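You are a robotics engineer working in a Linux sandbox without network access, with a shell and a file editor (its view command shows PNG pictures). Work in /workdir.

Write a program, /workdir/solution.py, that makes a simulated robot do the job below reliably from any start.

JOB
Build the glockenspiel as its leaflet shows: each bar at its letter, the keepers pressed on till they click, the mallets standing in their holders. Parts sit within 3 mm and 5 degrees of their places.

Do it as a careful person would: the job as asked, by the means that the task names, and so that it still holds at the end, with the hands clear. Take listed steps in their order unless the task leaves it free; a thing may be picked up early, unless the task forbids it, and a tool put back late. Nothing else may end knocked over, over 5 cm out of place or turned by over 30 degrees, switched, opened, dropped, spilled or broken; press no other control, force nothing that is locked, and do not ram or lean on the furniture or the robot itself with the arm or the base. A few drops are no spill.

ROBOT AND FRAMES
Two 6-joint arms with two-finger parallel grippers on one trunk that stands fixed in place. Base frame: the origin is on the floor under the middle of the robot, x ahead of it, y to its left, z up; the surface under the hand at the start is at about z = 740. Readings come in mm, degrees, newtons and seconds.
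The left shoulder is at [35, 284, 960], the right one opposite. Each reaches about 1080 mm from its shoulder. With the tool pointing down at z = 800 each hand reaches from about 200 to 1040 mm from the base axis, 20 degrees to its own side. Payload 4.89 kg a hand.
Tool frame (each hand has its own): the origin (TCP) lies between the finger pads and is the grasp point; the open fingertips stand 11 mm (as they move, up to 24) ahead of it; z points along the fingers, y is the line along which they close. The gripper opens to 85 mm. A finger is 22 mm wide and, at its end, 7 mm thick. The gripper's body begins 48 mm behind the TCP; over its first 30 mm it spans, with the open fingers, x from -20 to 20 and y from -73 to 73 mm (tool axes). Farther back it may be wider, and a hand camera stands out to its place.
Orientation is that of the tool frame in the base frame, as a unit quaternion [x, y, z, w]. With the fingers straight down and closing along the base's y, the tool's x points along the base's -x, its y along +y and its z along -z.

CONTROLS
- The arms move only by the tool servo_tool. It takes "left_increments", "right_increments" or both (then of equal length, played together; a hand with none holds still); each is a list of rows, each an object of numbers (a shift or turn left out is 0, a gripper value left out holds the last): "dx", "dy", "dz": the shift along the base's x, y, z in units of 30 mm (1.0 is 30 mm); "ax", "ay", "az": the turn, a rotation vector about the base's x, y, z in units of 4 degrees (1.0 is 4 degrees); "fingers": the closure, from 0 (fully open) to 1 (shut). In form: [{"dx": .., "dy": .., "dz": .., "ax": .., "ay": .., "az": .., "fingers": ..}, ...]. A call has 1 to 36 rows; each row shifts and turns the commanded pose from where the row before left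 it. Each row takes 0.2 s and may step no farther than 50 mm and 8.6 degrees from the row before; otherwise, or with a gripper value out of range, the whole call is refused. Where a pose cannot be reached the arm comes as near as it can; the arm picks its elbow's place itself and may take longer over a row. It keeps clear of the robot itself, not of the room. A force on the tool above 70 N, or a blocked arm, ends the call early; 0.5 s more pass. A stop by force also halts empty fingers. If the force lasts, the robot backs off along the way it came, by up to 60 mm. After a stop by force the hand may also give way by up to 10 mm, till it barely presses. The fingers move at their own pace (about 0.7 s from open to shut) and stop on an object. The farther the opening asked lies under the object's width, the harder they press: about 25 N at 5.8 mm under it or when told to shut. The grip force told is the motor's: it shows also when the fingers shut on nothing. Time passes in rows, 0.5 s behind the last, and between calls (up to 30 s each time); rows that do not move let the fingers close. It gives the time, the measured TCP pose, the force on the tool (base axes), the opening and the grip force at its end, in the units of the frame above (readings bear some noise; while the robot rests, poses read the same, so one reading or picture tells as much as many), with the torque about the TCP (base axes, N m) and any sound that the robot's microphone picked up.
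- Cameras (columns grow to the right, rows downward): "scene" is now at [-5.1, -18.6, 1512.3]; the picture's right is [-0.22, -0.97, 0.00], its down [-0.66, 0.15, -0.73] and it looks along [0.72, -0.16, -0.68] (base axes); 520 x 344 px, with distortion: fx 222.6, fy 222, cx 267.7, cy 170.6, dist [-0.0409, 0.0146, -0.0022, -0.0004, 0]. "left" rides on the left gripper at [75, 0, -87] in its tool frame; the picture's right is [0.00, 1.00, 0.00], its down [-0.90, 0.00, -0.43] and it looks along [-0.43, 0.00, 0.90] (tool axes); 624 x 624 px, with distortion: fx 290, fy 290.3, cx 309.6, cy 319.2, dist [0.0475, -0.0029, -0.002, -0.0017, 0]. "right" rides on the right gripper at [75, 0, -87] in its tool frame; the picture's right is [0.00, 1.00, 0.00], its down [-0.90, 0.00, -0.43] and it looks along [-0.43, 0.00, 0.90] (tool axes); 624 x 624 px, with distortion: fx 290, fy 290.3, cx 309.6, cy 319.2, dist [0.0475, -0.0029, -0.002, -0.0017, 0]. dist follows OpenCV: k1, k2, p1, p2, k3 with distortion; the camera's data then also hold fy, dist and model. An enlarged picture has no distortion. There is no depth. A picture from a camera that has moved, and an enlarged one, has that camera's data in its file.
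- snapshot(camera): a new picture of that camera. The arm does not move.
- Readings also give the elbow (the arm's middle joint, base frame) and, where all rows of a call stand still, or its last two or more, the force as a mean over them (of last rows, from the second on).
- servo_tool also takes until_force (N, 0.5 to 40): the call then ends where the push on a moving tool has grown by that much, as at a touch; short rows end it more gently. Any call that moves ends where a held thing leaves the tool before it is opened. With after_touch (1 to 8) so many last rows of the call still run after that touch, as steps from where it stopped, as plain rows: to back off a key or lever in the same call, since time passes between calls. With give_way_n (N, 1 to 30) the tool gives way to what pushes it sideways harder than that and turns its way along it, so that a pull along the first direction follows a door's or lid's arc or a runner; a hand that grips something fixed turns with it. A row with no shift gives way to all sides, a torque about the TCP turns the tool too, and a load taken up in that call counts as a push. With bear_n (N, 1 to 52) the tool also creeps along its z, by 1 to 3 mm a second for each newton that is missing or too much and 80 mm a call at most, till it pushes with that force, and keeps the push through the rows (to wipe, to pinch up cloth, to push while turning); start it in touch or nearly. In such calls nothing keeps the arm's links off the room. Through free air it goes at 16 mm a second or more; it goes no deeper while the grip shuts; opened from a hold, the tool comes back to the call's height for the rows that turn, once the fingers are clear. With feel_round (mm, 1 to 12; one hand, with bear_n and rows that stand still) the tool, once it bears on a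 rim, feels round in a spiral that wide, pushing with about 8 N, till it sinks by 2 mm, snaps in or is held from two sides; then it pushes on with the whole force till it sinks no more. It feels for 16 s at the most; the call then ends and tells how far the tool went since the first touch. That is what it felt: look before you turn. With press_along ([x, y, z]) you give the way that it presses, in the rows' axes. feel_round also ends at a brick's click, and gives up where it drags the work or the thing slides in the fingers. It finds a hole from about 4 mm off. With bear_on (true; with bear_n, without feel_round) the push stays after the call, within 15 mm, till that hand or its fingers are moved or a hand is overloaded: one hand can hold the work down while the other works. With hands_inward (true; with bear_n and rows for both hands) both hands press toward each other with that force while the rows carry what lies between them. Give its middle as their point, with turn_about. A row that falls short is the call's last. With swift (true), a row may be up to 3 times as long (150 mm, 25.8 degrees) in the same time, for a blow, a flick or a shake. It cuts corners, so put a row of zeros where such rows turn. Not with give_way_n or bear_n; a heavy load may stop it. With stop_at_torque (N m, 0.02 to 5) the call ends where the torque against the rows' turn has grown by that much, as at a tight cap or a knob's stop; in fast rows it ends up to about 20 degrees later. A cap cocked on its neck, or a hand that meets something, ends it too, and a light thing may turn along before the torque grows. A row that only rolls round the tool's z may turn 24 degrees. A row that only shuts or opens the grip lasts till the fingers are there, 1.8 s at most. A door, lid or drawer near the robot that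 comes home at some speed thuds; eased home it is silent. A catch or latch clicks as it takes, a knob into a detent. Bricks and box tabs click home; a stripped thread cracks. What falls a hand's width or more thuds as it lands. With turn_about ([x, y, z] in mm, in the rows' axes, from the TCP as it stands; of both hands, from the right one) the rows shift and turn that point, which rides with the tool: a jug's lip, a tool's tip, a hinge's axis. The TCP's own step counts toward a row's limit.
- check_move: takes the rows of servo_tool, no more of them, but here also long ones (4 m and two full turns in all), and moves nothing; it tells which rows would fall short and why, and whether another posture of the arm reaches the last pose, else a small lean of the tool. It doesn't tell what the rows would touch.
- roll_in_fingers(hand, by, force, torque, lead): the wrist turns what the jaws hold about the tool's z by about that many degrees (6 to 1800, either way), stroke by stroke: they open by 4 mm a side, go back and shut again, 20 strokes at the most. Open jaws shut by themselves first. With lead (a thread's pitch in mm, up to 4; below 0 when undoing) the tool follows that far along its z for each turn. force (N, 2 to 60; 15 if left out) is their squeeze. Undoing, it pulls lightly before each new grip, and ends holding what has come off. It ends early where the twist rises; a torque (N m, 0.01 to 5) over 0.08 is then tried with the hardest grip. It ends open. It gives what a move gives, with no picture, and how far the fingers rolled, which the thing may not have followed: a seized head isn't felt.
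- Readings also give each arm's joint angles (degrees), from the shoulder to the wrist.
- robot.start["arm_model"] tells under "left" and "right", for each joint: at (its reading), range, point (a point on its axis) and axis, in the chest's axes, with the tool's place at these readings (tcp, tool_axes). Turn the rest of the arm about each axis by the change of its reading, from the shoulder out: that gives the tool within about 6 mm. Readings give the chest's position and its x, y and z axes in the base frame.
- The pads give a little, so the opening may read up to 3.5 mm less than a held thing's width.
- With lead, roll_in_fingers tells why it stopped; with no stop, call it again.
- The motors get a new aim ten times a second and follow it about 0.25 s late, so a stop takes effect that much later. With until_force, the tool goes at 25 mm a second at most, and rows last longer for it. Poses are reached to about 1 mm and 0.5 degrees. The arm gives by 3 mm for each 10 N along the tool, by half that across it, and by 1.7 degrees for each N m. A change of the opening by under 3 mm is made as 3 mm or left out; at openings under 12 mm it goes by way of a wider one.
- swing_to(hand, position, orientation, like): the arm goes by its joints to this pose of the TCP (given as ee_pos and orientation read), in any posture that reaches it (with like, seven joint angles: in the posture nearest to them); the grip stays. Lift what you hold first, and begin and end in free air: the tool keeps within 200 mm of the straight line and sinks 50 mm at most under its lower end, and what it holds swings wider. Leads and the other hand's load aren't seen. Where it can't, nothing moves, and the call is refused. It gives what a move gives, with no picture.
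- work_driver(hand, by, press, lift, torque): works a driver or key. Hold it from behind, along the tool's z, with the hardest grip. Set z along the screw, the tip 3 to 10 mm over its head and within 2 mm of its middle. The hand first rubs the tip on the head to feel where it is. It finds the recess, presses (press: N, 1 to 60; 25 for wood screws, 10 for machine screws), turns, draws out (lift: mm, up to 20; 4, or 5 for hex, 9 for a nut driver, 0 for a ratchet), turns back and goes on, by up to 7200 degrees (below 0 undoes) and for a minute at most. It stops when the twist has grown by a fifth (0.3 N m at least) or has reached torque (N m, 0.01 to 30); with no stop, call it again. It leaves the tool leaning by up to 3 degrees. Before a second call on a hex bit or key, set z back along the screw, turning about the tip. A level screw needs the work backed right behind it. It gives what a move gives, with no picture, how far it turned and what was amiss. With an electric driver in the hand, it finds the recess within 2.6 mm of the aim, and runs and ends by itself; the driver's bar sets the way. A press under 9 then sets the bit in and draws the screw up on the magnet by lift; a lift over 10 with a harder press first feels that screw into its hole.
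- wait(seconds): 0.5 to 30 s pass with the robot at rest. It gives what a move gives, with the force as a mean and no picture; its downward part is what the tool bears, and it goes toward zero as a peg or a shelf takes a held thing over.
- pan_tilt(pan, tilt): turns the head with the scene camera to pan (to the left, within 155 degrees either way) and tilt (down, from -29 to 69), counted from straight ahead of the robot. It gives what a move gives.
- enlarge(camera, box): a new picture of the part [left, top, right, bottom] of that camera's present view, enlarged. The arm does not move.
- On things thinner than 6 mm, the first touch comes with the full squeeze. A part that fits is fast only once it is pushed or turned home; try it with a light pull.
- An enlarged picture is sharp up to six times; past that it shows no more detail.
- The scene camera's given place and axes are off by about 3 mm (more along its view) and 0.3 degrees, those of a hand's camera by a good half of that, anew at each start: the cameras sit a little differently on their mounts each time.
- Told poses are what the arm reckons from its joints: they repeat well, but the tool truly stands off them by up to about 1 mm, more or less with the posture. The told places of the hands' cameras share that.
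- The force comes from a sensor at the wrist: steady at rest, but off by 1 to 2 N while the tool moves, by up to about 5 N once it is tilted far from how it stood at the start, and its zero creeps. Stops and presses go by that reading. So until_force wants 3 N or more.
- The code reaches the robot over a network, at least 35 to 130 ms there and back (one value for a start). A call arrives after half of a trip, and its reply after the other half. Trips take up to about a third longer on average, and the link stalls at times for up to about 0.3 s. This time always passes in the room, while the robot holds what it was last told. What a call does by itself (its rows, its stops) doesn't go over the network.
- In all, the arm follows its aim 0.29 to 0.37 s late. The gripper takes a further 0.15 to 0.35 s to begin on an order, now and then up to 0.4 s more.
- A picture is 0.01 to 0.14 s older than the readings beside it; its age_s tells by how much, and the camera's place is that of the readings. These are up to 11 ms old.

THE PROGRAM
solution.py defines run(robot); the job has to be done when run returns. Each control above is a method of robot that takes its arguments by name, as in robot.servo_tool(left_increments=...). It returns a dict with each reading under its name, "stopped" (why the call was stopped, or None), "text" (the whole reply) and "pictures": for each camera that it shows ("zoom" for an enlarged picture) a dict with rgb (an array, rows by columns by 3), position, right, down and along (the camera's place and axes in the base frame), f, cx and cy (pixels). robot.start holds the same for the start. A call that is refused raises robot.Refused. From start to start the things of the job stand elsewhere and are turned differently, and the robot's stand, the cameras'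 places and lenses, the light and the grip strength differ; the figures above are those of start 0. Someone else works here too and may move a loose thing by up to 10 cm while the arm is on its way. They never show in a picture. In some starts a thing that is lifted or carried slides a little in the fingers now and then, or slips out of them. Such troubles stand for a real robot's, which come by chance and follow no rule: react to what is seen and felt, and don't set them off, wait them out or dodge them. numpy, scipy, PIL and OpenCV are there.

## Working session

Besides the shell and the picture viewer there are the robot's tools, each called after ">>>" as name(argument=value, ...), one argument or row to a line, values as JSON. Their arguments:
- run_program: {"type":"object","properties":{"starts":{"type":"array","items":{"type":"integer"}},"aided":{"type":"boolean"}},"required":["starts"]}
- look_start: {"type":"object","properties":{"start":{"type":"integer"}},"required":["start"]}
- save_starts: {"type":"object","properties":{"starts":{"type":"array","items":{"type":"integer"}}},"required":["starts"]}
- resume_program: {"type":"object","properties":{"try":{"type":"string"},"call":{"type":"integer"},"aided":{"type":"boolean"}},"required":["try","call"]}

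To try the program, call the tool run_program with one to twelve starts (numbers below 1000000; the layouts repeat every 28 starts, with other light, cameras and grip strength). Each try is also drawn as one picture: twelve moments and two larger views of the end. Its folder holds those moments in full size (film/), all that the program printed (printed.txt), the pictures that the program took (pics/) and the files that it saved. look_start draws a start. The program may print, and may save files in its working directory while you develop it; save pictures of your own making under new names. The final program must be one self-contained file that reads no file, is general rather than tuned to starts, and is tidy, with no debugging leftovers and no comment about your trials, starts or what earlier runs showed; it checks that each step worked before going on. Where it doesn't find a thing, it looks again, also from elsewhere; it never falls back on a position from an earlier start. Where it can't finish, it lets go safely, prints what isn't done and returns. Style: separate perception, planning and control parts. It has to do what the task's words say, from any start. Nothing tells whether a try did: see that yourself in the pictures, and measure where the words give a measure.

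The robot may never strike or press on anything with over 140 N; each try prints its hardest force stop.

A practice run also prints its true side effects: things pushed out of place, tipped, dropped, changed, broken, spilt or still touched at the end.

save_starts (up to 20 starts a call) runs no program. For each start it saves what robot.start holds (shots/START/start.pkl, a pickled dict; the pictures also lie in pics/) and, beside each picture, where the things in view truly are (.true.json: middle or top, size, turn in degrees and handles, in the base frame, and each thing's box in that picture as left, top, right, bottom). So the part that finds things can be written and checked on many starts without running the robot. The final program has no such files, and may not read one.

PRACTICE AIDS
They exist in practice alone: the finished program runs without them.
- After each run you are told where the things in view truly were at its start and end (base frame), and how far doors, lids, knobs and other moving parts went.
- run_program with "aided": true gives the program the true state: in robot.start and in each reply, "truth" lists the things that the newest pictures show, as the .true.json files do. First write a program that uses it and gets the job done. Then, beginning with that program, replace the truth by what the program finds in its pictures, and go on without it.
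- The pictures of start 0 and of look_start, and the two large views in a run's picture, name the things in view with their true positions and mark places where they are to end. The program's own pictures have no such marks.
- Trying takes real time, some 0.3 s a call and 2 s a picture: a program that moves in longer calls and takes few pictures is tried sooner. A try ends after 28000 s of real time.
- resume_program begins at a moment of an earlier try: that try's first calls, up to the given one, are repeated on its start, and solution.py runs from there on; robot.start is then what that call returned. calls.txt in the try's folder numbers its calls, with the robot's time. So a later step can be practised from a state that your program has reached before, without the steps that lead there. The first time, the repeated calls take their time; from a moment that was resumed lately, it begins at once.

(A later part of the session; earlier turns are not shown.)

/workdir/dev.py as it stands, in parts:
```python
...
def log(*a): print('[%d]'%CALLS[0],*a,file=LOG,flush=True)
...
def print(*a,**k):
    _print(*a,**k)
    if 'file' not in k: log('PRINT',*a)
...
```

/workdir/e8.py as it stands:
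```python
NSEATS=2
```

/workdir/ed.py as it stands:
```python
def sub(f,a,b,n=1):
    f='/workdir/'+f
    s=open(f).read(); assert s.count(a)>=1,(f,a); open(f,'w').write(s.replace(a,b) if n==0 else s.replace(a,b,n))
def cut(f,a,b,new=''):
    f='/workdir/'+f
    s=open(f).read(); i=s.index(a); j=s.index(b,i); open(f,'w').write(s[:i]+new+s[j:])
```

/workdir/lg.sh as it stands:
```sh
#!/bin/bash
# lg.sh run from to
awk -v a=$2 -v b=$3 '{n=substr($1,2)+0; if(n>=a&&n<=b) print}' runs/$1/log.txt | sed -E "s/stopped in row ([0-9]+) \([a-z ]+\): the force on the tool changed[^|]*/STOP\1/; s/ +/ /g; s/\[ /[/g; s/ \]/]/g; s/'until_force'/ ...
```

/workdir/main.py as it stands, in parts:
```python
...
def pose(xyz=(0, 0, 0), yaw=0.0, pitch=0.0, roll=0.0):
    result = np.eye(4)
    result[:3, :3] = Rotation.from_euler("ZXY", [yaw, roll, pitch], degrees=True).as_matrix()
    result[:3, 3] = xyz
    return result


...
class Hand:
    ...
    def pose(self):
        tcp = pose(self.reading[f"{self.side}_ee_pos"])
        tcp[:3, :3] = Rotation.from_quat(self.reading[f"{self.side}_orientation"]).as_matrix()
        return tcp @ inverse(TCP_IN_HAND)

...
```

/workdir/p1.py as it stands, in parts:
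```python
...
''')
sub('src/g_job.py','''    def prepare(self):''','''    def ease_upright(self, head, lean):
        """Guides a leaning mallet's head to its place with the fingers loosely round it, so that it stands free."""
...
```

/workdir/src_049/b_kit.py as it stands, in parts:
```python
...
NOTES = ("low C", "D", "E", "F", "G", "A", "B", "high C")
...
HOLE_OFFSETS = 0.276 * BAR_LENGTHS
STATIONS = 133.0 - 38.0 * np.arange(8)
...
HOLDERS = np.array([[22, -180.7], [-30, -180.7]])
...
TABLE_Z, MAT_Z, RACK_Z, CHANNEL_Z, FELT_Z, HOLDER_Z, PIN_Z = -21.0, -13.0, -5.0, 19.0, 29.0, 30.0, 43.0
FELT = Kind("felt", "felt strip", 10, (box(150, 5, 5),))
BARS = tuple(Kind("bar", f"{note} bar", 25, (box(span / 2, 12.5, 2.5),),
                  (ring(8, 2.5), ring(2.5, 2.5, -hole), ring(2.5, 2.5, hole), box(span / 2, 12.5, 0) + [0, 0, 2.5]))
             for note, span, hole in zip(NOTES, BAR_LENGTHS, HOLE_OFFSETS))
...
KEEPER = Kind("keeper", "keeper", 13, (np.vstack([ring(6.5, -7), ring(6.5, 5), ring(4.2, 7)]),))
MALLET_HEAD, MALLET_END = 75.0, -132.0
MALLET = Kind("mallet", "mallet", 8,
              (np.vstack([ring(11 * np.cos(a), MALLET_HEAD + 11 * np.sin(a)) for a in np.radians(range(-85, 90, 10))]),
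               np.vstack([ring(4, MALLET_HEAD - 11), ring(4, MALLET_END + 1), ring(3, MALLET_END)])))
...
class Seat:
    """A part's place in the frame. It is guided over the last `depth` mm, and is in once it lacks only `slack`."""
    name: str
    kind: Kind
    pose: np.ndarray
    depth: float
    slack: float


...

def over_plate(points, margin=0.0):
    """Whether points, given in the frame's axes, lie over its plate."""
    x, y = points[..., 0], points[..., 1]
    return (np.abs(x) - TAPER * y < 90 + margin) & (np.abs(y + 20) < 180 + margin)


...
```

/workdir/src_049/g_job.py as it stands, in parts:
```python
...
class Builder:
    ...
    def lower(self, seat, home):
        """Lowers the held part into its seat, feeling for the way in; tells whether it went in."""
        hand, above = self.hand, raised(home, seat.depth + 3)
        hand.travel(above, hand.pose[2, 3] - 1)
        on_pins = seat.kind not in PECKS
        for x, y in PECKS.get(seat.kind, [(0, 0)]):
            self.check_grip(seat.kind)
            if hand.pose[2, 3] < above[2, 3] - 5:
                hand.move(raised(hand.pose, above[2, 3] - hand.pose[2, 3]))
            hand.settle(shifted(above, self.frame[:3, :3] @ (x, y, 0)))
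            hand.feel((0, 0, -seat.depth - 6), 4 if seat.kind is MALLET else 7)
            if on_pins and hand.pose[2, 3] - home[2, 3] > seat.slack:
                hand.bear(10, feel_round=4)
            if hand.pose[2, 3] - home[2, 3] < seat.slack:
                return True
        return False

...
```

```bash
cd /workdir && cat > t26.py <<'E'
import glob,re,numpy as np
for d in sorted(glob.glob('runs/041_*')+glob.glob('runs/049_*')):
    seat=None; out=[]
    for l in open(d+'/log.txt'):
        if 'SEAT' in l:
            if out: print(d[5:],seat[:4],home,' '.join(out[:8]),len(out))
            out=[]; seat=l.split('SEAT ')[1]
        if seat and 'felt' in seat:
            nums=[np.array(x.split(),float) for x in re.findall(r'\[([-\d. e]+)\]',l)]
            if '  take' in l and 'cost' in l: home='%s x%.1f z%.1f p%.0f r%.0f'%(l.split()[2][0],nums[-1][0],*nums[-1][[2,4,5]]); hz=nums[-1][2]; hx=nums[-1][0]
            if "'until_force': 7" in l:
                out.append('(%.1f %.1f F%.1f)'%(nums[1][0]-hx,nums[1][2]+0.3*nums[2][2]-hz,nums[2][2]))
E
python3 t26.py
```

```text
041_start28 far  r x49.0 z24.5 p0 r0 (1.7 1.5 F4.7) 1
041_start28 near r x-49.0 z24.5 p0 r0 (1.1 2.9 F6.6) 1
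041_start29 far  r x49.0 z24.5 p0 r0 (1.4 2.1 F5.9) 1
041_start29 near r x-49.0 z24.5 p0 r0 (0.8 2.1 F6.2) 1
041_start30 far  r x48.9 z25.3 p-0 r-10 (1.3 1.6 F0.8) 1
041_start30 near r x-49.0 z24.5 p0 r0 (1.8 3.6 F2.3) (1.8 1.2 F1.9) (1.4 3.6 F2.1) (2.0 0.8 F1.2) 4
041_start31 far  r x49.0 z24.9 p0 r5 (-0.8 1.3 F1.3) 1
041_start31 near r x-49.0 z24.5 p0 r0 (-0.0 2.1 F1.4) (-0.8 1.7 F6.8) 2
041_start32 far  r x49.0 z24.5 p0 r0 (0.2 1.8 F5.7) 1
041_start32 near r x-49.0 z24.5 p0 r0 (-0.1 2.9 F1.9) (-0.7 1.9 F4.8) 2
041_start33 far  r x48.9 z25.6 p0 r15 (-2.1 3.1 F1.9) (-1.6 2.1 F5.0) 2
041_start33 near r x-49.0 z24.5 p0 r0 (-1.0 1.4 F5.7) 1
041_start34 far  r x49.0 z24.9 p0 r-5 (0.3 0.5 F1.4) 1
041_start34 near r x-49.0 z24.5 p0 r0 (1.0 2.0 F5.8) 1
041_start35 far  r x49.0 z24.5 p0 r0 (1.3 0.9 F1.6) 1
041_start35 near r x-49.0 z24.5 p0 r0 (1.3 1.8 F5.8) 1
041_start36 far  r x48.2 z27.7 p-10 r-20 (0.2 1.2 F4.3) 1
041_start36 near r x-49.0 z24.9 p0 r-5 (0.0 2.7 F1.3) (1.1 0.6 F3.5) 2
041_start37 far  r x49.0 z24.5 p0 r0 (1.1 2.7 F6.0) 1
041_start37 near r x-49.0 z24.5 p0 r0 (0.0 2.1 F5.6) 1
041_start38 far  r x48.9 z25.3 p0 r-10 (-1.3 2.2 F5.2) 1
041_start38 near r x-49.0 z24.5 p0 r0 (-1.0 1.5 F1.4) 1
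041_start39 far  r x48.9 z25.6 p0 r15 (0.4 2.2 F7.3) 1
041_start39 near r x-49.0 z24.5 p0 r0 (1.9 1.2 F1.9) (0.9 2.1 F6.0) 2
049_start100 far  r x48.8 z25.9 p-0 r-20 (-0.4 1.2 F1.3) (-0.9 1.0 F1.8) (-0.9 1.9 F1.3) (-0.4 2.6 F0.8) (-0.8 2.2 F1.5) (-0.0 1.2 F1.6) (-2.0 1.4 F5.4) 7
049_start100 near r x-49.0 z24.5 p0 r0 (-0.8 1.4 F4.9) 1
049_start101 far  r x48.8 z25.9 p-0 r-20 (0.9 2.0 F4.5) 1
049_start101 near r x-49.0 z24.5 p0 r0 (1.6 0.5 F3.7) 1
049_start102 far  r x48.9 z25.6 p0 r15 (-1.1 1.8 F0.1) (-1.0 2.8 F6.6) 2
049_start102 near r x-49.0 z24.5 p0 r0 (-0.2 2.2 F5.9) 1
049_start103 far  r x48.9 z25.3 p0 r10 (0.7 1.4 F5.5) 1
049_start103 near r x-49.0 z24.5 p0 r0 (1.2 3.7 F2.4) (2.0 2.8 F6.9) 2
049_start104 far  r x48.9 z25.3 p0 r10 (-1.6 2.2 F1.6) (-1.6 2.2 F1.7) (-1.7 2.2 F1.9) (-1.6 2.2 F1.8) (-1.7 2.1 F1.6) (-0.7 2.4 F1.8) (-2.8 1.9 F1.3) (-0.9 2.1 F1.7) 34
049_start104 near r x-49.0 z24.5 p0 r0 (-1.6 1.9 F6.2) 1
049_start105 far  r x48.9 z25.3 p0 r10 (0.6 1.7 F5.0) 1
049_start105 near r x-49.0 z24.5 p0 r0 (0.5 1.5 F5.6) 1
049_start106 far  r x49.0 z24.5 p0 r0 (-0.6 1.5 F5.8) 1
049_start106 near r x-49.0 z24.5 p0 r0 (-0.2 0.8 F4.2) 1
049_start107 far  r x48.9 z25.6 p0 r15 (0.4 1.2 F5.0) 1
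049_start107 near r x-49.0 z24.5 p0 r0 (-0.2 3.1 F1.2) (-0.4 1.6 F1.1) (-0.5 3.4 F1.2) (0.1 3.6 F1.3) (-0.7 2.8 F1.3) (1.8 4.9 F0.9) (-1.3 3.9 F-0.5) (1.0 2.3 F5.8) 8
049_start108 far  r x48.8 z25.9 p0 r-20 (-0.5 2.4 F6.6) (-0.4 2.2 F5.9) (-0.7 1.6 F1.8) (-0.1 3.4 F2.1) (-0.2 2.5 F0.4) (1.0 2.1 F1.2) (-1.0 1.3 F1.5) (0.5 1.4 F0.8) 35
049_start108 near r x-49.0 z24.5 p0 r0 (-0.8 1.2 F1.4) 1
049_start109 far  r x49.0 z24.9 p0 r5 (-0.9 1.6 F4.9) 1
049_start109 near r x-49.0 z24.5 p0 r0 (-1.2 1.3 F4.5) 1
049_start110 far  r x48.9 z25.6 p-0 r-15 (0.3 1.7 F6.6) 1
049_start110 near r x-49.0 z24.5 p0 r0 (0.0 3.4 F1.8) (-0.5 2.7 F6.1) 2
049_start111 far  r x49.0 z24.5 p0 r0 (0.5 2.3 F5.5) 1
049_start111 near r x-49.0 z24.5 p0 r0 (0.8 1.9 F6.3) 1
```

```bash
cd /workdir && ./lg.sh 049_start105 258 284 260; echo; ./lg.sh 049_start106 424 448 260; echo; ./lg.sh 049_start101 150 215 200
```

```text
[261] track True [939.9 -243.8 760.9 0.1]
[262] fit fit_held B bar s0.6 [-12.8 -93.3 65.2 0.0 0.1 0.0] d [-1.8 1.5 0.1 0.1 0.0 0.0] off 2.1
[265] r 20 {uf: 7} [1.7 -97.0 28.3 -0.3 -15.4 -10.1] F [2.4 -0.7 3.6] T [0.1 -0.3 0.1] gap 25.7 22.0 
[266] r 1 {} [1.7 -98.5 28.6 -0.3 -15.4 -10.2] F [0.3 -2.3 0.3] T [-1.5 0.6 -0.3] gap 29.9 0.1 
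[269] track True [938.5 -243.3 761.1 -0.2]
[270] fit sits B bar s0.8 [-0.2 -95.5 30.7 -0.1 0.2 -0.0] d [-0.2 -0.5 -0.7 -0.0 0.2 -0.1] off 1.0
[270] SEAT high C bar t 490.5
[272] fit grounded high C bar s0.7 [-59.1 -306.6 -2.7 90.3 0. -0.] d [-0.0 -0.0 -0.2 -0. 0. 0.0] off 0.1
[272] examine high C bar [-59.2 -306.9 -2.5] s0.8 -> [-59.1 -306.6 -2.7 90.3 0. -0.]
[272] take right cost 4 [-59.1 -306.6 -6.7 -89.6 -0. 0.] -> [0. -133. 27.5 -0. 0. 0.]
[274] fit take high C bar s0.7 [-58.8 -307.0 -3.3 -89.6 0.0 -0.0] d [0.4 0.3 -0.5 -0.0 0.0 0.0] off 0.5
[276] r 15 {uf: 5} [-58.8 -307.0 -7.2 -89.8 0.3 -0.1] F [0.9 -0.5 0.8] T [0.5 1.2 0.2] gap 30.4 0.0 
[277] r 1 {} [-59.4 -306.7 -7.1 -89.8 0.3 -0.1] F [0.8 -0.7 1.] T [0.5 1.2 0.2] gap 24.8 21.8 
[278] r 4 {uf: 12} [-59.5 -306.9 8.7 -89.8 0.3 -0.1] F [0.3 -0.3 -0.5] T [0.2 0.4 -0.1] gap 24.8 22.2 
[282] track True [938.6 -243.3 760.8 -0.2]
[283] fit fit_held high C bar s0.7 [-36.2 -131.5 65.3 0.0 0.4 -0.2] d [0.2 1.0 0.1 -0.1 0.4 -0.0] off 1.2

[426] track True [891.5 -196.8 760.4 0.0]
[427] fit fit_held keeper s0.7 [-38.0 -96.8 68.2 -0.0 0.2 -0.1] d [0.1 -1.1 -0.2 -0.1 0.1 0.] off 1.2
[431] r 15 {uf: 7} [32.0 -93.7 44.7 0.2 -0.1 0.2] F [2.9 1.3 -2.2] T [1.2 -0.4 0.3] gap 13.3 30.0 STOP9
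[432] r 5 {'bear_n': 10, 'feel_round': 4} [30.2 -93.6 38.8 0.2 1.7 0.9] F [3.2 -4.5 8.2] T [0. -0.7 0.2] gap 13.3 29.2 the right tool went since the first touch: [-1.3, -0.2, -0.3]
[433] r 5 {'bear_n': 22} [30.3 -94.2 37.4 0.0 1.4 0.8] F [0.6 -5. 21.3] T [-0.6 -0.1 0.4] gap 12.9 30.6 heard: snap
[434] r 1 {} [30.2 -94.2 37.4 0.0 1.4 0.6] F [0.1 -0.1 0.4] T [0.1 0.3 0.] gap 19.9 0.0 
[435] SEAT keeper of high C t 817.9
[437] fit grounded keeper s0.9 [-239.0 -357.5 -5.9 0.4 0. -0.] d [-0.0 -0. 0.0 -0. 0. 0.4] off 0.0
[437] examine keeper [-239.0 -357.7 -6.] s0.9 -> [-239.0 -357.5 -5.9 0.4 0. -0.]
[437] take right cost 0 [-239.0 -357.5 -10.4 0.4 0. -0.] -> [31.2 -133. 36.7 0. 0. 0.]
[439] fit take keeper s0.9 [-238.9 -357.4 -5.8 0.3 0.0 -0.] d [0.1 0.1 0.1 -0. 0.0 -0.1] off 0.3
[442] r 15 {uf: 5} [-239.2 -357.3 -9.8 0.3 -0.2 -0.2] F [0. -0.5 0.5] T [0.7 0.1 0.1] gap 19.9 0.1 
[443] r 1 {} [-239.2 -357.3 -9.9 0.3 -0.2 -0.2] F [0. -0.7 0.3] T [0.8 0. 0.3] gap 11.2 29.7 
[444] r 4 {uf: 12} [-239.3 -357.1 6.1 0.3 -0.2 -0.2] F [-0.2 -0.6 -0.6] T [0.8 -0.1 0.1] gap 11.2 29.8 
[447] track True [890.0 -197.1 760.2 -0.3]
[448] fit fit_held keeper s0.7 [-34.4 -134.2 69.6 0.2 0.1 0.0] d [-0.0 -0.6 0.4 0.0 0.1 0.] off 0.7

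[152] l 15 {uf: 5} [-58.6 267.1 -7.1 -89.9 -25.0 -0.0] F [1.7 1.6 1.7] T [-1.6 2.1 -0.9] gap 30.8 0.1 
[154] l 1 {} [-57.9 266.1 -7. -89.9 -25.0 -0.0] F [2. 1.2 1.3] T [-1.3 2.8 -1.2] gap 25.4 39.1 
[155] l 4 {uf: 12} [-58.3 266.2 9. -89.9 -25.0 -0.0] F [1.1 0.9 0.3] T [-1.3 1.3 -0.7] gap 25.0 39.0 
[157] l 20 {} [-144.7 174.2 46.1 -50.4 -25.2 -0.1] F [0.9 2.3 0.7] T [-3.2 1.2 -1.2] gap 0.0 31.5 stopped in row 10 (left hand): the held thing left the tool; the commanded pose is now the measured on
[157] PRINT E bar: a move was stopped: stopped in row 10 (left hand): the held thing left the tool; the commanded pose is now the measured one
[158] l 1 {} [-144.7 173.6 46.2 -50.4 -25.2 -0.1] F [1.1 1.8 0.8] T [-2.5 1.5 -1.1] gap 8.2 0.1 
[162] track True [939.1 -96.0 760.4 -0.0]
[167] fit grounded E bar s0.8 [-146.1 209.4 -10.7 115.5 0. -0.] d [-0.0 0.0 -0.2 -0. 0. 0.0] off 0.1
[167] examine E bar [-145.9 209.5 -9.8] s0.8 -> [-146.1 209.4 -10.7 115.5 0. -0.]
[167] take right cost 62 [-146.1 209.4 -9. 115.5 -20. -0.] -> [-0. 57. 33.2 0. -20. 0.]
[170] fit take E bar s0.8 [-149.2 210.9 -10.5 115.4 0.0 -0.0] d [2.7 2.2 0.2 -0.0 0.0 -0.1] off 3.5
[175] r 16 {uf: 5} [-148.3 208.5 -1.9 115.3 -19.9 0.1] F [0.2 -1.9 1.5] T [1.1 -0.3 0.3] gap 32.0 0.0 STOP15
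[175] PRINT E bar: something is in the way of the fingers at the E bar
[177] track True [939.2 -96.1 760.4 -0.0]
[182] fit grounded E bar s0.8 [-146.4 209.4 -10.7 115.5 0. -0.] d [-0.0 0.0 -0.2 -0. 0. 0.0] off 0.1
[182] examine E bar [-145.8 209.7 -9.9] s0.8 -> [-146.4 209.4 -10.7 115.5 0. -0.]
[182] take left cost 69 [-146.4 209.4 -8.0 -64.4 -25. 0.] -> [0. 57. 34.1 -0. -25. 0.]
[184] fit take E bar s0.7 [-145.7 209.0 -10.6 -64.4 -0.0 0.0] d [0.5 0.4 0.0 0.0 -0.0 0.0] off 0.7
[186] l 16 {uf: 5} [-147.6 212.5 1.1 -64.5 -25.2 -0.3] F [1.3 1.8 1.5] T [-2.4 2.2 -1.] gap 32.0 0.1 STOP14
[186] PRINT E bar: something is in the way of the fingers at the E bar
[189] track True [939.1 -96.0 760.5 -0.0]
[194] fit grounded E bar s0.7 [-146.0 209.4 -10.8 115.5 -0. -0.] d [-0.0 0.0 -0.3 -0. -0. 0.] off 0.2
[194] examine E bar [-145.9 209.7 -10.1] s0.9 -> [-146.0 209.4 -10.8 115.5 -0. -0.]
[194] take right cost 31 [-130.2 176.2 -12.8 -64.4 0. 0.] -> [-4.2 -341.9 -4.3 -90.0 -0.1 -0.0]
[197] fit take E bar s0.8 [-148.7 210.5 -10.7 -64.5 0.1 0.0] d [-2.2 -1.9 0.0 0.0 0.1 -0.0] off 2.9
[199] r 16 {uf: 5} [-132.2 177.6 -12.7 -64.4 0.1 0.2] F [-0.2 -0.4 0.5] T [0.5 -0.7 0.4] gap 32.0 0.1 
[202] r 1 {} [-133.3 177.8 -11.9 -64.4 0.2 0.1] F [-0.1 -0.1 0.7] T [0.3 -0.8 0.3] gap 25.0 38.6 
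[203] r 4 {uf: 12} [-133.4 178.1 3.1 -64.4 0.1 0.2] F [0.1 -0.6 -0.2] T [0.7 -0.3 0.2] gap 25.0 38.3 
[205] fit fit_held E bar s0.7 [-5.6 -306.1 65.6 -89.7 0.3 -0.6] d [1.0 -1.4 0.9 -0.4 0.1 -0.] off 2.0
[207] r 13 {uf: 3} [-2.9 -340.4 -3.5 -89.9 -0.4 0.4] F [-0.7 0. 1.4] T [0.6 -1.3 0.4] gap 25.0 39.2 STOP13
[208] r 1 {} [-2.9 -340.4 -3.5 -90.1 -0.4 0.4] F [-0.9 -0.2 1.] T [0.2 -1.7 0.5] gap 30.0 0.1 
[211] fit grounded E bar s0.8 [-4.4 -305.2 -2.6 89.8 0. 0.] d [-0.0 -0.0 -0.1 0. 0. 0.0] off 0.1
[211] examine E bar [-4.2 -305.2 -2.4] s1.0 -> [-4.4 -305.2 -2.6 89.8 0. 0.]
[211] take right cost 10 [-4.4 -305.2 -6.6 89.8 -15. 0.] -> [0. 57. 27.5 -0. -15. 0.]
[213] fit take E bar s0.8 [-4.3 -304.7 -2.7 89.8 0.1 -0.0] d [0.5 -0.1 -0.0 -0.0 0.1 -0.] off 0.5
[215] r 15 {uf: 5} [-4.0 -304.8 -7.0 90.0 -14.9 -0.1] F [-0.3 -0.1 0.4] T [-0.1 -0.5 0.6] gap 32.8 0.0 
```

```bash
cd /workdir && python3 - <<'E'
from ed import *
cut('src/b_kit.py','    """A part\'s place in the frame.','def over_plate','''    """A part's place in the frame. It is guided over the last `depth` mm, and is in if it lacks only `slack` at `push`."""
    name: str
    kind: Kind
    pose: np.ndarray
    depth: float
    slack: float
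    push: float


SEATS = (Seat("far felt strip", FELT, pose((49, 0, CHANNEL_Z + 5), 87.22), 4, 1.5, 12),
         Seat("near felt strip", FELT, pose((-49, 0, CHANNEL_Z + 5), 92.78), 4, 1.5, 12),
         *(Seat(bar.name, bar, pose((0, y, FELT_Z + 2.5)), 14, 3.5, 7) for bar, y in zip(BARS, STATIONS)),
         *(Seat(f"keeper of {note}", KEEPER, pose((x, y, FELT_Z + 12.2)), 9, 4, 7)
           for note, x, y in zip(NOTES, HOLE_OFFSETS, STATIONS)),
         Seat("far mallet", MALLET, pose((*HOLDERS[0], -MALLET_END)), 30, 8, 4),
         Seat("near mallet", MALLET, pose((*HOLDERS[1], -MALLET_END)), 30, 8, 4))


''')
sub('src/g_job.py','4 if seat.kind is MALLET else 7)','seat.push)')
E
sed -n '/SEAT far felt/,/SEAT near felt/p' runs/049_start108/log.txt | cut -c1-170 | sed -n '1,22p'; grep "SEAT far felt" runs/049_start1{00,04,07,08}/log.txt; python3 mk.py e8.py 049_start104 26 049_start108 26 049_start107 26 049_start100 26
```

```text
[26] SEAT far felt strip t 61.2
[30]   fit grounded felt strip s0.67 [-127.93  -18.84   -8.01   90.03   -0.     -0.  ] d [ 0.24 -0.   -0.01 -0.   -0.   -0.07] off 0.3
[30]   examine felt strip [-127.33  -19.31   -9.37] s0.83 -> [-127.93  -18.84   -8.01   90.03   -0.     -0.  ]
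[30]   take right cost 26 [-127.93  -18.84   -7.51   90.03   -0.     -0.  ] -> [ 48.83   0.01  25.88  87.22   0.   -20.  ]
[32]   fit take felt strip s0.62 [-127.86  -18.84   -7.75   90.04   -0.02   -0.  ] d [ 0.   -0.07  0.26 -0.   -0.02  0.01] off 0.3
[35]      r 16 {'until_force': 5} [-127.68  -18.46   -7.61   89.76   -0.08   -0.08] F [0.7 0.2 0.4] T [-0.2  1.   0.1] gap 16.8 0.0 
[36]      r 1 {} [-127.68  -18.46   -7.71   89.76   -0.08   -0.08] F [ 0.5 -0.1 -0.1] T [0.3 0.7 0. ] gap 8.0 40.8 
[37]      r 4 {'until_force': 12} [-127.78  -18.33    8.89   89.76    0.08   -0.08] F [ 0.8 -0.4 -1.2] T [ 0.5  1.2 -0.2] gap 8.0 40.5 
[39]   track True [941.7  -96.31 760.57  -0.14]
[40]   fit fit_held felt strip s0.30 [-70.17   0.39  68.67  86.78  -0.78 -20.02] d [ 0.   -0.49  0.09  0.01 -0.3  -0.41] off 1.8
[43]      r 10 {'until_force': 7} [ 48.34   0.73  26.34  87.38   0.26 -19.97] F [-1.1  0.3  6.6] T [-0.9 -0.2 -0.6] gap 8.0 40.6 
[44]      lag [ 0.04 -0.05 -4.87] spare 18 17 [12.9, 75.3, 0.0, 23.9, 118.3, 95.6, -75.4]
[46]      r 10 {'until_force': 7} [ 48.47   1.7   26.36  87.4    0.34 -20.05] F [-0.9  0.8  5.9] T [-1.6  0.4 -0.9] gap 8.0 40.9 
[47]      lag [-0.09  0.08 -3.57] spare 18 17 [13.0, 75.4, 0.0, 23.5, 118.0, 95.6, -75.3]
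[52]      r 10 {'until_force': 7} [ 48.11   0.01  26.93  87.57   0.37 -19.89] F [0.3 1.1 1.8] T [-1.5 -0.6 -0.5] gap 8.0 40.6 stopped in row 10 (right hand): the force on
[56]      r 10 {'until_force': 7} [ 48.68   2.47  28.65  87.45  -0.31 -20.04] F [-0.7  0.9  2.1] T [ 1.1 -1.  -0.3] gap 8.0 41.1 stopped in row 10 (right hand): the force
[61]      r 10 {'until_force': 7} [ 48.64  -1.68  28.28  87.26   0.47 -20.21] F [-0.5  1.1  0.4] T [-1.8 -0.9 -0.1] gap 8.0 41.1 stopped in row 10 (right hand): the force
[63]      r 10 {'until_force': 7} [ 49.87   0.32  27.59  87.21   0.22 -20.29] F [-0.8 -0.4  1.2] T [ 1.5 -1.   0.2] gap 8.0 40.9 stopped in row 9 (right hand): the force 
[66]      r 10 {'until_force': 7} [ 47.87  -0.23  26.69  87.01   0.02 -20.28] F [0.  1.2 1.5] T [-1.5 -0.2 -0.4] gap 8.0 40.8 stopped in row 10 (right hand): the force on
[72]      r 10 {'until_force': 7} [ 49.34   1.41  27.08  87.    -0.07 -20.2 ] F [-0.8  0.5  0.8] T [-1.2 -1.  -0.1] gap 8.0 41.2 stopped in row 10 (right hand): the force
[75]      r 10 {'until_force': 7} [ 47.36   1.47  26.99  87.01   0.02 -20.28] F [-0.7  0.7  1.8] T [-1.3 -0.6 -0.3] gap 8.0 41.0 stopped in row 10 (right hand): the force
[80]      r 10 {'until_force': 7} [ 49.37  -0.13  28.19  87.01   0.02 -20.28] F [ 0.3  0.8 -0.1] T [-1.1  0.3 -0.4] gap 8.0 40.7 stopped in row 6 (right hand): the force 
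runs/049_start100/log.txt:[26] SEAT far felt strip t 61.4
runs/049_start104/log.txt:[26] SEAT far felt strip t 60.9
runs/049_start107/log.txt:[26] SEAT far felt strip t 66.0
runs/049_start108/log.txt:[26] SEAT far felt strip t 61.2
[60.9, 61.3, 66.1, 61.5]
```

>>> resume_program(
  try="049_start104",
  call=26,
  aided=true,
)

```text
start 104: the program ran to its end; ended at 140 s after 50 calls; force stops 0; side effects: none; picture: runs/050_start104/film.png
truly, at the start (base frame, mm): felt strip middle [763.0, -114.0, 753.0], turned -90.0 degrees; mallet middle [652.0, -93.0, 761.0], turned 0.0 degrees; felt strip middle [726.0, -114.0, 753.0], turned -90.0 degrees; mallet middle [687.0, -125.0, 761.0], turned 180.0 degrees; low c note bar middle [829.0, 173.0, 758.0], turned 0.0 degrees; d note bar middle [886.0, -401.0, 758.0], turned 0.0 degrees; e note bar middle [943.0, 173.0, 758.0], turned 0.0 degrees; f note bar middle [772.0, -401.0, 758.0], turned 0.0 degrees; g note bar middle [772.0, 173.0, 758.0], turned 0.0 degrees; a note bar middle [943.0, -401.0, 758.0], turned 0.0 degrees; b note bar middle [886.0, 173.0, 758.0], turned 0.0 degrees; high c note bar middle [829.0, -401.0, 758.0], turned 0.0 degrees; rubber keeper middle [738.0, 112.0, 755.0], turned 89.0 degrees; rubber keeper middle [686.0, -269.0, 755.0], turned -3.0 degrees; rubber keeper middle [650.0, 160.0, 755.0], turned 89.0 degrees; rubber keeper middle [668.0, -372.0, 755.0], turned -90.0 degrees
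truly, at the end (base frame, mm): felt strip middle [940.0, -95.0, 785.0], turned -93.0 degrees; mallet middle [652.0, -93.0, 761.0], turned 0.0 degrees; felt strip middle [842.0, -95.0, 785.0], turned -87.0 degrees; mallet middle [687.0, -125.0, 761.0], turned 180.0 degrees; low c note bar middle [829.0, 173.0, 758.0], turned 0.0 degrees; d note bar middle [886.0, -401.0, 758.0], turned 0.0 degrees; e note bar middle [943.0, 173.0, 758.0], turned 0.0 degrees; f note bar middle [772.0, -401.0, 758.0], turned 0.0 degrees; g note bar middle [772.0, 173.0, 758.0], turned 0.0 degrees; a note bar middle [943.0, -401.0, 758.0], turned 0.0 degrees; b note bar middle [886.0, 173.0, 758.0], turned 0.0 degrees; high c note bar middle [829.0, -401.0, 758.0], turned 0.0 degrees; rubber keeper middle [686.0, -269.0, 755.0], turned -3.0 degrees; rubber keeper middle [650.0, 160.0, 755.0], turned 89.0 degrees; rubber keeper middle [668.0, -372.0, 755.0], turned -90.0 degrees; rubber keeper middle [708.0, 187.0, 755.0], turned -90.0 degrees
The glockenspiel is built.
```

>>> resume_program(
  try="049_start108",
  call=26,
  aided=true,
)

```text
start 108: the program ran to its end; ended at 147 s after 53 calls; force stops 0; side effects: none; picture: runs/051_start108/film.png
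truly, at the start (base frame, mm): felt strip middle [813.0, -114.0, 753.0], turned -90.0 degrees; mallet middle [702.0, -93.0, 761.0], turned 0.0 degrees; felt strip middle [776.0, -114.0, 753.0], turned -90.0 degrees; mallet middle [737.0, -125.0, 761.0], turned 180.0 degrees; low c note bar middle [879.0, 173.0, 758.0], turned 0.0 degrees; d note bar middle [936.0, -401.0, 758.0], turned 0.0 degrees; e note bar middle [993.0, 173.0, 758.0], turned 0.0 degrees; f note bar middle [822.0, -401.0, 758.0], turned 0.0 degrees; g note bar middle [822.0, 173.0, 758.0], turned 0.0 degrees; a note bar middle [993.0, -401.0, 758.0], turned 0.0 degrees; b note bar middle [936.0, 173.0, 758.0], turned 0.0 degrees; high c note bar middle [879.0, -401.0, 758.0], turned 0.0 degrees; rubber keeper middle [772.0, 121.0, 755.0], turned 6.0 degrees; rubber keeper middle [767.0, -296.0, 755.0], turned 99.0 degrees; rubber keeper middle [700.0, 173.0, 755.0], turned -116.0 degrees; rubber keeper middle [709.0, -388.0, 755.0], turned 113.0 degrees
truly, at the end (base frame, mm): felt strip middle [991.0, -96.0, 785.0], turned -93.0 degrees; mallet middle [702.0, -93.0, 761.0], turned 0.0 degrees; felt strip middle [892.0, -96.0, 785.0], turned -87.0 degrees; mallet middle [737.0, -125.0, 761.0], turned 180.0 degrees; low c note bar middle [879.0, 173.0, 758.0], turned 0.0 degrees; d note bar middle [936.0, -401.0, 758.0], turned 0.0 degrees; e note bar middle [993.0, 173.0, 758.0], turned 0.0 degrees; f note bar middle [822.0, -401.0, 758.0], turned 0.0 degrees; g note bar middle [822.0, 173.0, 758.0], turned 0.0 degrees; a note bar middle [993.0, -401.0, 758.0], turned 0.0 degrees; b note bar middle [936.0, 173.0, 758.0], turned 0.0 degrees; high c note bar middle [879.0, -401.0, 758.0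], turned 0.0 degrees; rubber keeper middle [767.0, -296.0, 755.0], turned 99.0 degrees; rubber keeper middle [700.0, 173.0, 755.0], turned -116.0 degrees; rubber keeper middle [709.0, -388.0, 755.0], turned 113.0 degrees; rubber keeper middle [745.0, 196.0, 755.0], turned -123.0 degrees
The glockenspiel is built.
```

>>> resume_program(
  try="049_start107",
  call=26,
  aided=true,
)

```text
start 107: the program ran to its end; ended at 140 s after 44 calls; force stops 0; side effects: none; picture: runs/052_start107/film.png
truly, at the start (base frame, mm): felt strip middle [813.0, -214.0, 753.0], turned -90.0 degrees; mallet middle [702.0, -193.0, 761.0], turned 0.0 degrees; felt strip middle [776.0, -214.0, 753.0], turned -90.0 degrees; mallet middle [737.0, -225.0, 761.0], turned -180.0 degrees; low c note bar middle [879.0, 73.0, 758.0], turned 0.0 degrees; d note bar middle [936.0, -501.0, 758.0], turned 0.0 degrees; e note bar middle [993.0, 73.0, 758.0], turned 0.0 degrees; f note bar middle [822.0, -501.0, 758.0], turned 0.0 degrees; g note bar middle [822.0, 73.0, 758.0], turned 0.0 degrees; a note bar middle [993.0, -501.0, 758.0], turned 0.0 degrees; b note bar middle [936.0, 73.0, 758.0], turned 0.0 degrees; high c note bar middle [879.0, -501.0, 758.0], turned 0.0 degrees; rubber keeper middle [789.0, 8.0, 755.0], turned -152.0 degrees; rubber keeper middle [756.0, -394.0, 755.0], turned 133.0 degrees; rubber keeper middle [718.0, 44.0, 755.0], turned -90.0 degrees; rubber keeper middle [698.0, -434.0, 755.0], turned 94.0 degrees
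truly, at the end (base frame, mm): felt strip middle [991.0, -195.0, 785.0], turned -93.0 degrees; mallet middle [702.0, -193.0, 761.0], turned 0.0 degrees; felt strip middle [892.0, -195.0, 785.0], turned -87.0 degrees; mallet middle [737.0, -225.0, 761.0], turned -180.0 degrees; low c note bar middle [879.0, 73.0, 758.0], turned 0.0 degrees; d note bar middle [936.0, -501.0, 758.0], turned 0.0 degrees; e note bar middle [993.0, 73.0, 758.0], turned 0.0 degrees; f note bar middle [822.0, -501.0, 758.0], turned 0.0 degrees; g note bar middle [822.0, 73.0, 758.0], turned 0.0 degrees; a note bar middle [993.0, -501.0, 758.0], turned 0.0 degrees; b note bar middle [936.0, 73.0, 758.0], turned 0.0 degrees; high c note bar middle [879.0, -501.0, 758.0], turned 0.0 degrees; rubber keeper middle [789.0, 8.0, 755.0], turned -152.0 degrees; rubber keeper middle [756.0, -394.0, 755.0], turned 133.0 degrees; rubber keeper middle [718.0, 44.0, 755.0], turned -90.0 degrees; rubber keeper middle [764.0, 78.0, 755.0], turned -141.0 degrees
The glockenspiel is built.
```

>>> resume_program(
  try="049_start100",
  call=26,
  aided=true,
)

```text
start 100: the program ran to its end; ended at 135 s after 43 calls; force stops 0; side effects: none; picture: runs/053_start100/film.png
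truly, at the start (base frame, mm): felt strip middle [813.0, -114.0, 753.0], turned -90.0 degrees; mallet middle [702.0, -93.0, 761.0], turned 0.0 degrees; felt strip middle [776.0, -114.0, 753.0], turned -90.0 degrees; mallet middle [737.0, -125.0, 761.0], turned 180.0 degrees; low c note bar middle [879.0, 173.0, 758.0], turned 0.0 degrees; d note bar middle [936.0, -401.0, 758.0], turned 0.0 degrees; e note bar middle [993.0, 173.0, 758.0], turned 0.0 degrees; f note bar middle [822.0, -401.0, 758.0], turned 0.0 degrees; g note bar middle [822.0, 173.0, 758.0], turned 0.0 degrees; a note bar middle [993.0, -401.0, 758.0], turned 0.0 degrees; b note bar middle [936.0, 173.0, 758.0], turned 0.0 degrees; high c note bar middle [879.0, -401.0, 758.0], turned 0.0 degrees; rubber keeper middle [750.0, 48.0, 755.0], turned -124.0 degrees; rubber keeper middle [756.0, -296.0, 755.0], turned -48.0 degrees; rubber keeper middle [769.0, 78.0, 755.0], turned -89.0 degrees; rubber keeper middle [707.0, -354.0, 755.0], turned -176.0 degrees
truly, at the end (base frame, mm): felt strip middle [892.0, -96.0, 785.0], turned -87.0 degrees; mallet middle [702.0, -93.0, 761.0], turned 0.0 degrees; felt strip middle [991.0, -95.0, 785.0], turned -93.0 degrees; mallet middle [737.0, -125.0, 761.0], turned 180.0 degrees; low c note bar middle [879.0, 173.0, 758.0], turned 0.0 degrees; d note bar middle [936.0, -401.0, 758.0], turned 0.0 degrees; e note bar middle [993.0, 173.0, 758.0], turned 0.0 degrees; f note bar middle [822.0, -401.0, 758.0], turned 0.0 degrees; g note bar middle [822.0, 173.0, 758.0], turned 0.0 degrees; a note bar middle [993.0, -401.0, 758.0], turned 0.0 degrees; b note bar middle [936.0, 173.0, 758.0], turned 0.0 degrees; high c note bar middle [879.0, -401.0,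 758.0], turned 0.0 degrees; rubber keeper middle [750.0, 48.0, 755.0], turned -124.0 degrees; rubber keeper middle [756.0, -296.0, 755.0], turned -48.0 degrees; rubber keeper middle [769.0, 78.0, 755.0], turned -89.0 degrees; rubber keeper middle [707.0, -354.0, 755.0], turned -176.0 degrees
The glockenspiel is built.
```

```bash
cd /workdir && cat drop.py; grep -h "SEAT far mallet" runs/049_start1*/log.txt | tr '\n' ' '; grep -l "mallet:" runs/*/printed.txt | head; grep -h "felt strip:" runs/*/printed.txt | cut -c1-100 | sort | uniq -c; sed -n '/SEAT far mallet/,/SEAT near mallet/p' runs/049_start109/log.txt | cut -c1-190
```

```text
RNG=[None]; DROP=[None]
_play=Hand.play
def play(s,rows,**o):
    who=[f.name for f in traceback.extract_stack()]
    if DROP[0] is not None and 'carry' in who and len(rows)>3 and B[0].held:
        n=max(2,int(DROP[0]*len(rows))); DROP[0]=None
        rows=[dict(r) for r in rows[:n+3]]; rows[max(n-2,0)]['fingers']=1-(B[0].held.kind.width+6)/85
        _play(s,rows); log('PRINT DEVDROP at',loc(s.pose),'row',n)
        _play(s,[{'fingers':1}]); s.reading['stopped']='dev drop'; return True
    return _play(s,rows,**o)
Hand.play=play
_fill2=Builder.fill
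def fill2(s,seat):
    if seat in s.filled: return
    if RNG[0] is None: RNG[0]=np.random.default_rng(int(abs(s.frame[1,3])*1000)+SEED)
    DROP[0]=RNG[0].uniform(0.15,1) if RNG[0].random()<PDROP else None
    _fill2(s,seat)
Builder.fill=fill2
#Builder.locate=loc2
[543] SEAT far mallet t 1021.7 [537] SEAT far mallet t 1036.7 [517] SEAT far mallet t 919.3 [446] SEAT far mallet t 837.3 [617] SEAT far mallet t 1101.6 [454] SEAT far mallet t 782.6 [453] SEAT far mallet t 848.4 [496] SEAT far mallet t 897.3 [631] SEAT far mallet t 1113.0 [469] SEAT far mallet t 819.6 [501] SEAT far mallet t 911.0 [460] SEAT far mallet t 822.6 runs/018_start0/printed.txt
runs/019_start0/printed.txt
runs/023_start12/printed.txt
      5 far felt strip: a move was stopped: dev drop
      1 far felt strip: a move was stopped: stopped in row 5 (right hand): the held thing left the tool; the
     13 far felt strip: it does not go in
      6 far felt strip: it does not sit right
      9 far felt strip: it is out of reach
     12 far felt strip: the frame's letters do not show
      4 far felt strip: the right hand does not get to its place
      1 far felt strip: the right hand was stopped on its way
      2 near felt strip: a move was stopped: dev drop
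      1 near felt strip: it does not go in
      2 near felt strip: it does not sit right
      6 near felt strip: it is out of reach
      1 near felt strip: something is in the way of the fingers at the felt strip
      1 near felt strip: the felt strip is no longer where it was
      1 near felt strip: the fingers missed the felt strip
[469] SEAT far mallet t 819.6
[473]   examine mallet [-238.75  -20.78    0.47] s0.56 -> [-238.46  -21.46    0.26  -89.73   90.13   -0.  ]
[473]   take right cost 22 [-238.48  -18.88   -2.8   -89.73   40.13   -0.  ] -> [  25.06 -180.7   129.43   -0.    -50.      0.  ]
[475]   fit take mallet s0.64 [-238.73  -21.14    0.04  -89.8    90.1    -0.  ] d [ 0.22 -0.27 -0.32  0.07 -0.03 -0.  ] off 0.5
[477]      r 15 {'until_force': 5} [-238.16  -17.74   -3.08  -89.92   40.02    0.12] F [-0.2 -1.1 -1.1] T [ 2.3 -0.2  0. ] gap 15.0 0.0 
[479]      r 1 {} [-238.45  -18.74   -3.28  -89.92   40.02    0.12] F [-0.7 -1.  -0.7] T [ 2.1 -0.5 -0.4] gap 7.5 23.5 
[480]      r 4 {'until_force': 12} [-238.55  -18.84   12.82  -89.92   40.02    0.12] F [-0.6 -1.2 -1.7] T [ 2.6 -0.5 -0.6] gap 7.5 23.8 
[483]   track True [ 891.75 -194.49  761.64    0.3 ]
[486]      r 27 {'until_force': 3} [ -56.77 -180.82  127.54    0.    -50.16    0.37] F [-1.3  2.1 -0.7] T [-1.9 -3.3 -2.9] gap 7.5 23.5 stopped in row 21 (right hand): the force on the tool 
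[487]   track True [ 891.3  -193.96  761.64    0.47]
[488]   fit end s0.79 [ -60.2  -180.46  132.02   -0.3    -0.89    0.36] d [-0.    0.72 -0.    0.11 -0.8   0.  ] tip [ -58.16 -179.65    0.03]
[494]      r 36 {'until_force': 4} [  25.16 -182.23  127.64    0.35  -49.54   -0.13] F [-1.2  2.  -0.8] T [-1.9 -3.5 -2.7] gap 7.5 23.9 stopped in row 36 (right hand): the force on the tool 
[495]      r 1 {} [  25.05 -182.33  127.54    0.35  -49.54   -0.13] F [-1.4  2.1 -1.6] T [-1.9 -2.9 -2.8] gap 15.0 0.0 
[498]   track True [ 892.5  -194.65  761.38    0.05]
[499]    head [2.32 0.43 0.  ]
[499] SEAT near mallet t 879.6
```

```bash
cd /workdir && (echo "NSEATS=2; SEED=1; PDROP=1"; cat drop.py) > e9.py && python3 mk.py e9.py 049_start109 469 049_start110 501 049_start111 460 049_start105 454 049_start103 446 049_start107 496
```

```text
[819.6, 911.0, 822.6, 782.6, 837.3, 897.3]
```

>>> resume_program(
  try="049_start109",
  call=469,
  aided=true,
)

```text
start 109: the program ran to its end; ended at 1120 s after 173 calls; force stops 0; side effects: none; picture: runs/054_start109/film.png
truly, at the start (base frame, mm): felt strip middle [763.0, -214.0, 753.0], turned -90.0 degrees; mallet middle [652.0, -193.0, 761.0], turned 0.0 degrees; felt strip middle [726.0, -214.0, 753.0], turned -90.0 degrees; mallet middle [687.0, -225.0, 761.0], turned 180.0 degrees; low c note bar middle [829.0, 73.0, 758.0], turned 0.0 degrees; d note bar middle [886.0, -501.0, 758.0], turned 0.0 degrees; e note bar middle [943.0, 73.0, 758.0], turned 0.0 degrees; f note bar middle [772.0, -501.0, 758.0], turned 0.0 degrees; g note bar middle [772.0, 73.0, 758.0], turned 0.0 degrees; a note bar middle [943.0, -501.0, 758.0], turned 0.0 degrees; b note bar middle [886.0, 73.0, 758.0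], turned 0.0 degrees; high c note bar middle [829.0, -501.0, 758.0], turned 0.0 degrees; rubber keeper middle [689.0, -75.0, 755.0], turned 27.0 degrees; rubber keeper middle [721.0, -413.0, 755.0], turned -55.0 degrees; rubber keeper middle [668.0, 44.0, 755.0], turned -90.0 degrees; rubber keeper middle [668.0, -472.0, 755.0], turned -90.0 degrees
truly, at the end (base frame, mm): felt strip middle [941.0, -196.0, 785.0], turned -93.0 degrees; mallet middle [913.0, -376.0, 869.0], turned 50.0 degrees; felt strip middle [842.0, -196.0, 785.0], turned -87.0 degrees; mallet middle [861.0, -376.0, 869.0], turned 179.0 degrees; low c note bar middle [891.0, -61.0, 792.0], turned -90.0 degrees; d note bar middle [892.0, -99.0, 792.0], turned 90.0 degrees; e note bar middle [892.0, -138.0, 792.0], turned -90.0 degrees; f note bar middle [891.0, -175.0, 792.0], turned 90.0 degrees; g note bar middle [892.0, -214.0, 792.0], turned 90.0 degrees; a note bar middle [890.0, -252.0, 792.0], turned 90.0 degrees; b note bar middle [891.0, -289.0, 792.0], turned -90.0 degrees; high c note bar middle [891.0, -329.0, 792.0], turned 90.0 degrees; rubber keeper middle [933.0, -100.0, 802.0], turned 25.0 degrees; rubber keeper middle [931.0, -138.0, 802.0], turned -91.0 degrees; rubber keeper middle [935.0, -62.0, 802.0], turned 158.0 degrees; rubber keeper middle [929.0, -176.0, 802.0], turned -85.0 degrees
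far mallet: a move was stopped: dev drop
near mallet: a move was stopped: dev drop
The glockenspiel is built.
```

>>> resume_program(
  try="049_start110",
  call=501,
  aided=true,
)

```text
start 110: the program ran to its end; ended at 1143 s after 130 calls; force stops 0; side effects: gl mallet0 on the floor; picture: runs/055_start110/film.png
truly, at the start (base frame, mm): felt strip middle [813.0, -164.0, 753.0], turned -90.0 degrees; mallet middle [702.0, -143.0, 761.0], turned 0.0 degrees; felt strip middle [776.0, -164.0, 753.0], turned -90.0 degrees; mallet middle [737.0, -175.0, 761.0], turned 180.0 degrees; low c note bar middle [879.0, 123.0, 758.0], turned 0.0 degrees; d note bar middle [936.0, -451.0, 758.0], turned 0.0 degrees; e note bar middle [993.0, 123.0, 758.0], turned 0.0 degrees; f note bar middle [822.0, -451.0, 758.0], turned 0.0 degrees; g note bar middle [822.0, 123.0, 758.0], turned 0.0 degrees; a note bar middle [993.0, -451.0, 758.0], turned 0.0 degrees; b note bar middle [936.0, 123.0, 758.0], turned 0.0 degrees; high c note bar middle [879.0, -451.0, 758.0], turned 0.0 degrees; rubber keeper middle [737.0, -10.0, 755.0], turned 66.0 degrees; rubber keeper middle [758.0, -379.0, 755.0], turned -90.0 degrees; rubber keeper middle [718.0, 94.0, 755.0], turned -90.0 degrees; rubber keeper middle [705.0, -442.0, 755.0], turned 176.0 degrees
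truly, at the end (base frame, mm): felt strip middle [892.0, -145.0, 785.0], turned -87.0 degrees; mallet middle [770.0, 98.0, 8.0], turned 138.0 degrees; felt strip middle [991.0, -146.0, 785.0], turned -93.0 degrees; mallet middle [960.0, -327.0, 869.0], turned 165.0 degrees; low c note bar middle [941.0, -12.0, 792.0], turned 90.0 degrees; d note bar middle [941.0, -50.0, 792.0], turned 90.0 degrees; e note bar middle [941.0, -88.0, 792.0], turned 90.0 degrees; f note bar middle [941.0, -126.0, 792.0], turned 90.0 degrees; g note bar middle [941.0, -164.0, 792.0], turned -90.0 degrees; a note bar middle [940.0, -202.0, 792.0], turned 90.0 degrees; b note bar middle [941.0, -240.0, 792.0], turned -90.0 degrees; high c note bar middle [941.0, -278.0, 792.0], turned 90.0 degrees; rubber keeper middle [983.0, -50.0, 802.0], turned 82.0 degrees; rubber keeper middle [981.0, -88.0, 802.0], turned -75.0 degrees; rubber keeper middle [985.0, -12.0, 802.0], turned 129.0 degrees; rubber keeper middle [979.0, -126.0, 802.0], turned -138.0 degrees
far mallet: a move was stopped: dev drop
Not finished: no mallet is to be seen.
Not put in: near mallet.
```

>>> resume_program(
  try="049_start111",
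  call=460,
  aided=true,
)

```text
start 111: the program ran to its end; ended at 1055 s after 124 calls; force stops 0; side effects: gl mallet0 on the floor; picture: runs/056_start111/film.png
truly, at the start (base frame, mm): felt strip middle [763.0, -264.0, 753.0], turned -90.0 degrees; mallet middle [652.0, -243.0, 761.0], turned 0.0 degrees; felt strip middle [726.0, -264.0, 753.0], turned -90.0 degrees; mallet middle [687.0, -275.0, 761.0], turned 180.0 degrees; low c note bar middle [829.0, 23.0, 758.0], turned 0.0 degrees; d note bar middle [886.0, -551.0, 758.0], turned 0.0 degrees; e note bar middle [943.0, 23.0, 758.0], turned 0.0 degrees; f note bar middle [772.0, -551.0, 758.0], turned 0.0 degrees; g note bar middle [772.0, 23.0, 758.0], turned 0.0 degrees; a note bar middle [943.0, -551.0, 758.0], turned 0.0 degrees; b note bar middle [886.0, 23.0, 758.0], turned 0.0 degrees; high c note bar middle [829.0, -551.0, 758.0], turned 0.0 degrees; rubber keeper middle [739.0, -47.0, 755.0], turned -70.0 degrees; rubber keeper middle [730.0, -463.0, 755.0], turned -168.0 degrees; rubber keeper middle [668.0, -6.0, 755.0], turned -90.0 degrees; rubber keeper middle [652.0, -487.0, 755.0], turned -57.0 degrees
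truly, at the end (base frame, mm): felt strip middle [940.0, -244.0, 785.0], turned -93.0 degrees; mallet middle [332.0, -464.0, 8.0], turned 122.0 degrees; felt strip middle [842.0, -245.0, 785.0], turned -87.0 degrees; mallet middle [916.0, -426.0, 869.0], turned 165.0 degrees; low c note bar middle [891.0, -111.0, 792.0], turned -90.0 degrees; d note bar middle [890.0, -150.0, 792.0], turned 90.0 degrees; e note bar middle [890.0, -187.0, 792.0], turned -90.0 degrees; f note bar middle [892.0, -226.0, 792.0], turned -90.0 degrees; g note bar middle [891.0, -263.0, 792.0], turned -90.0 degrees; a note bar middle [891.0, -301.0, 792.0], turned -90.0 degrees; b note bar middle [891.0, -340.0, 792.0], turned -90.0 degrees; high c note bar middle [891.0, -378.0, 792.0], turned -90.0 degrees; rubber keeper middle [932.0, -150.0, 802.0], turned -68.0 degrees; rubber keeper middle [930.0, -188.0, 802.0], turned -90.0 degrees; rubber keeper middle [935.0, -112.0, 802.0], turned -90.0 degrees; rubber keeper middle [929.0, -226.0, 802.0], turned -108.0 degrees
far mallet: a move was stopped: dev drop
Not finished: no mallet is to be seen.
Not put in: near mallet.
```

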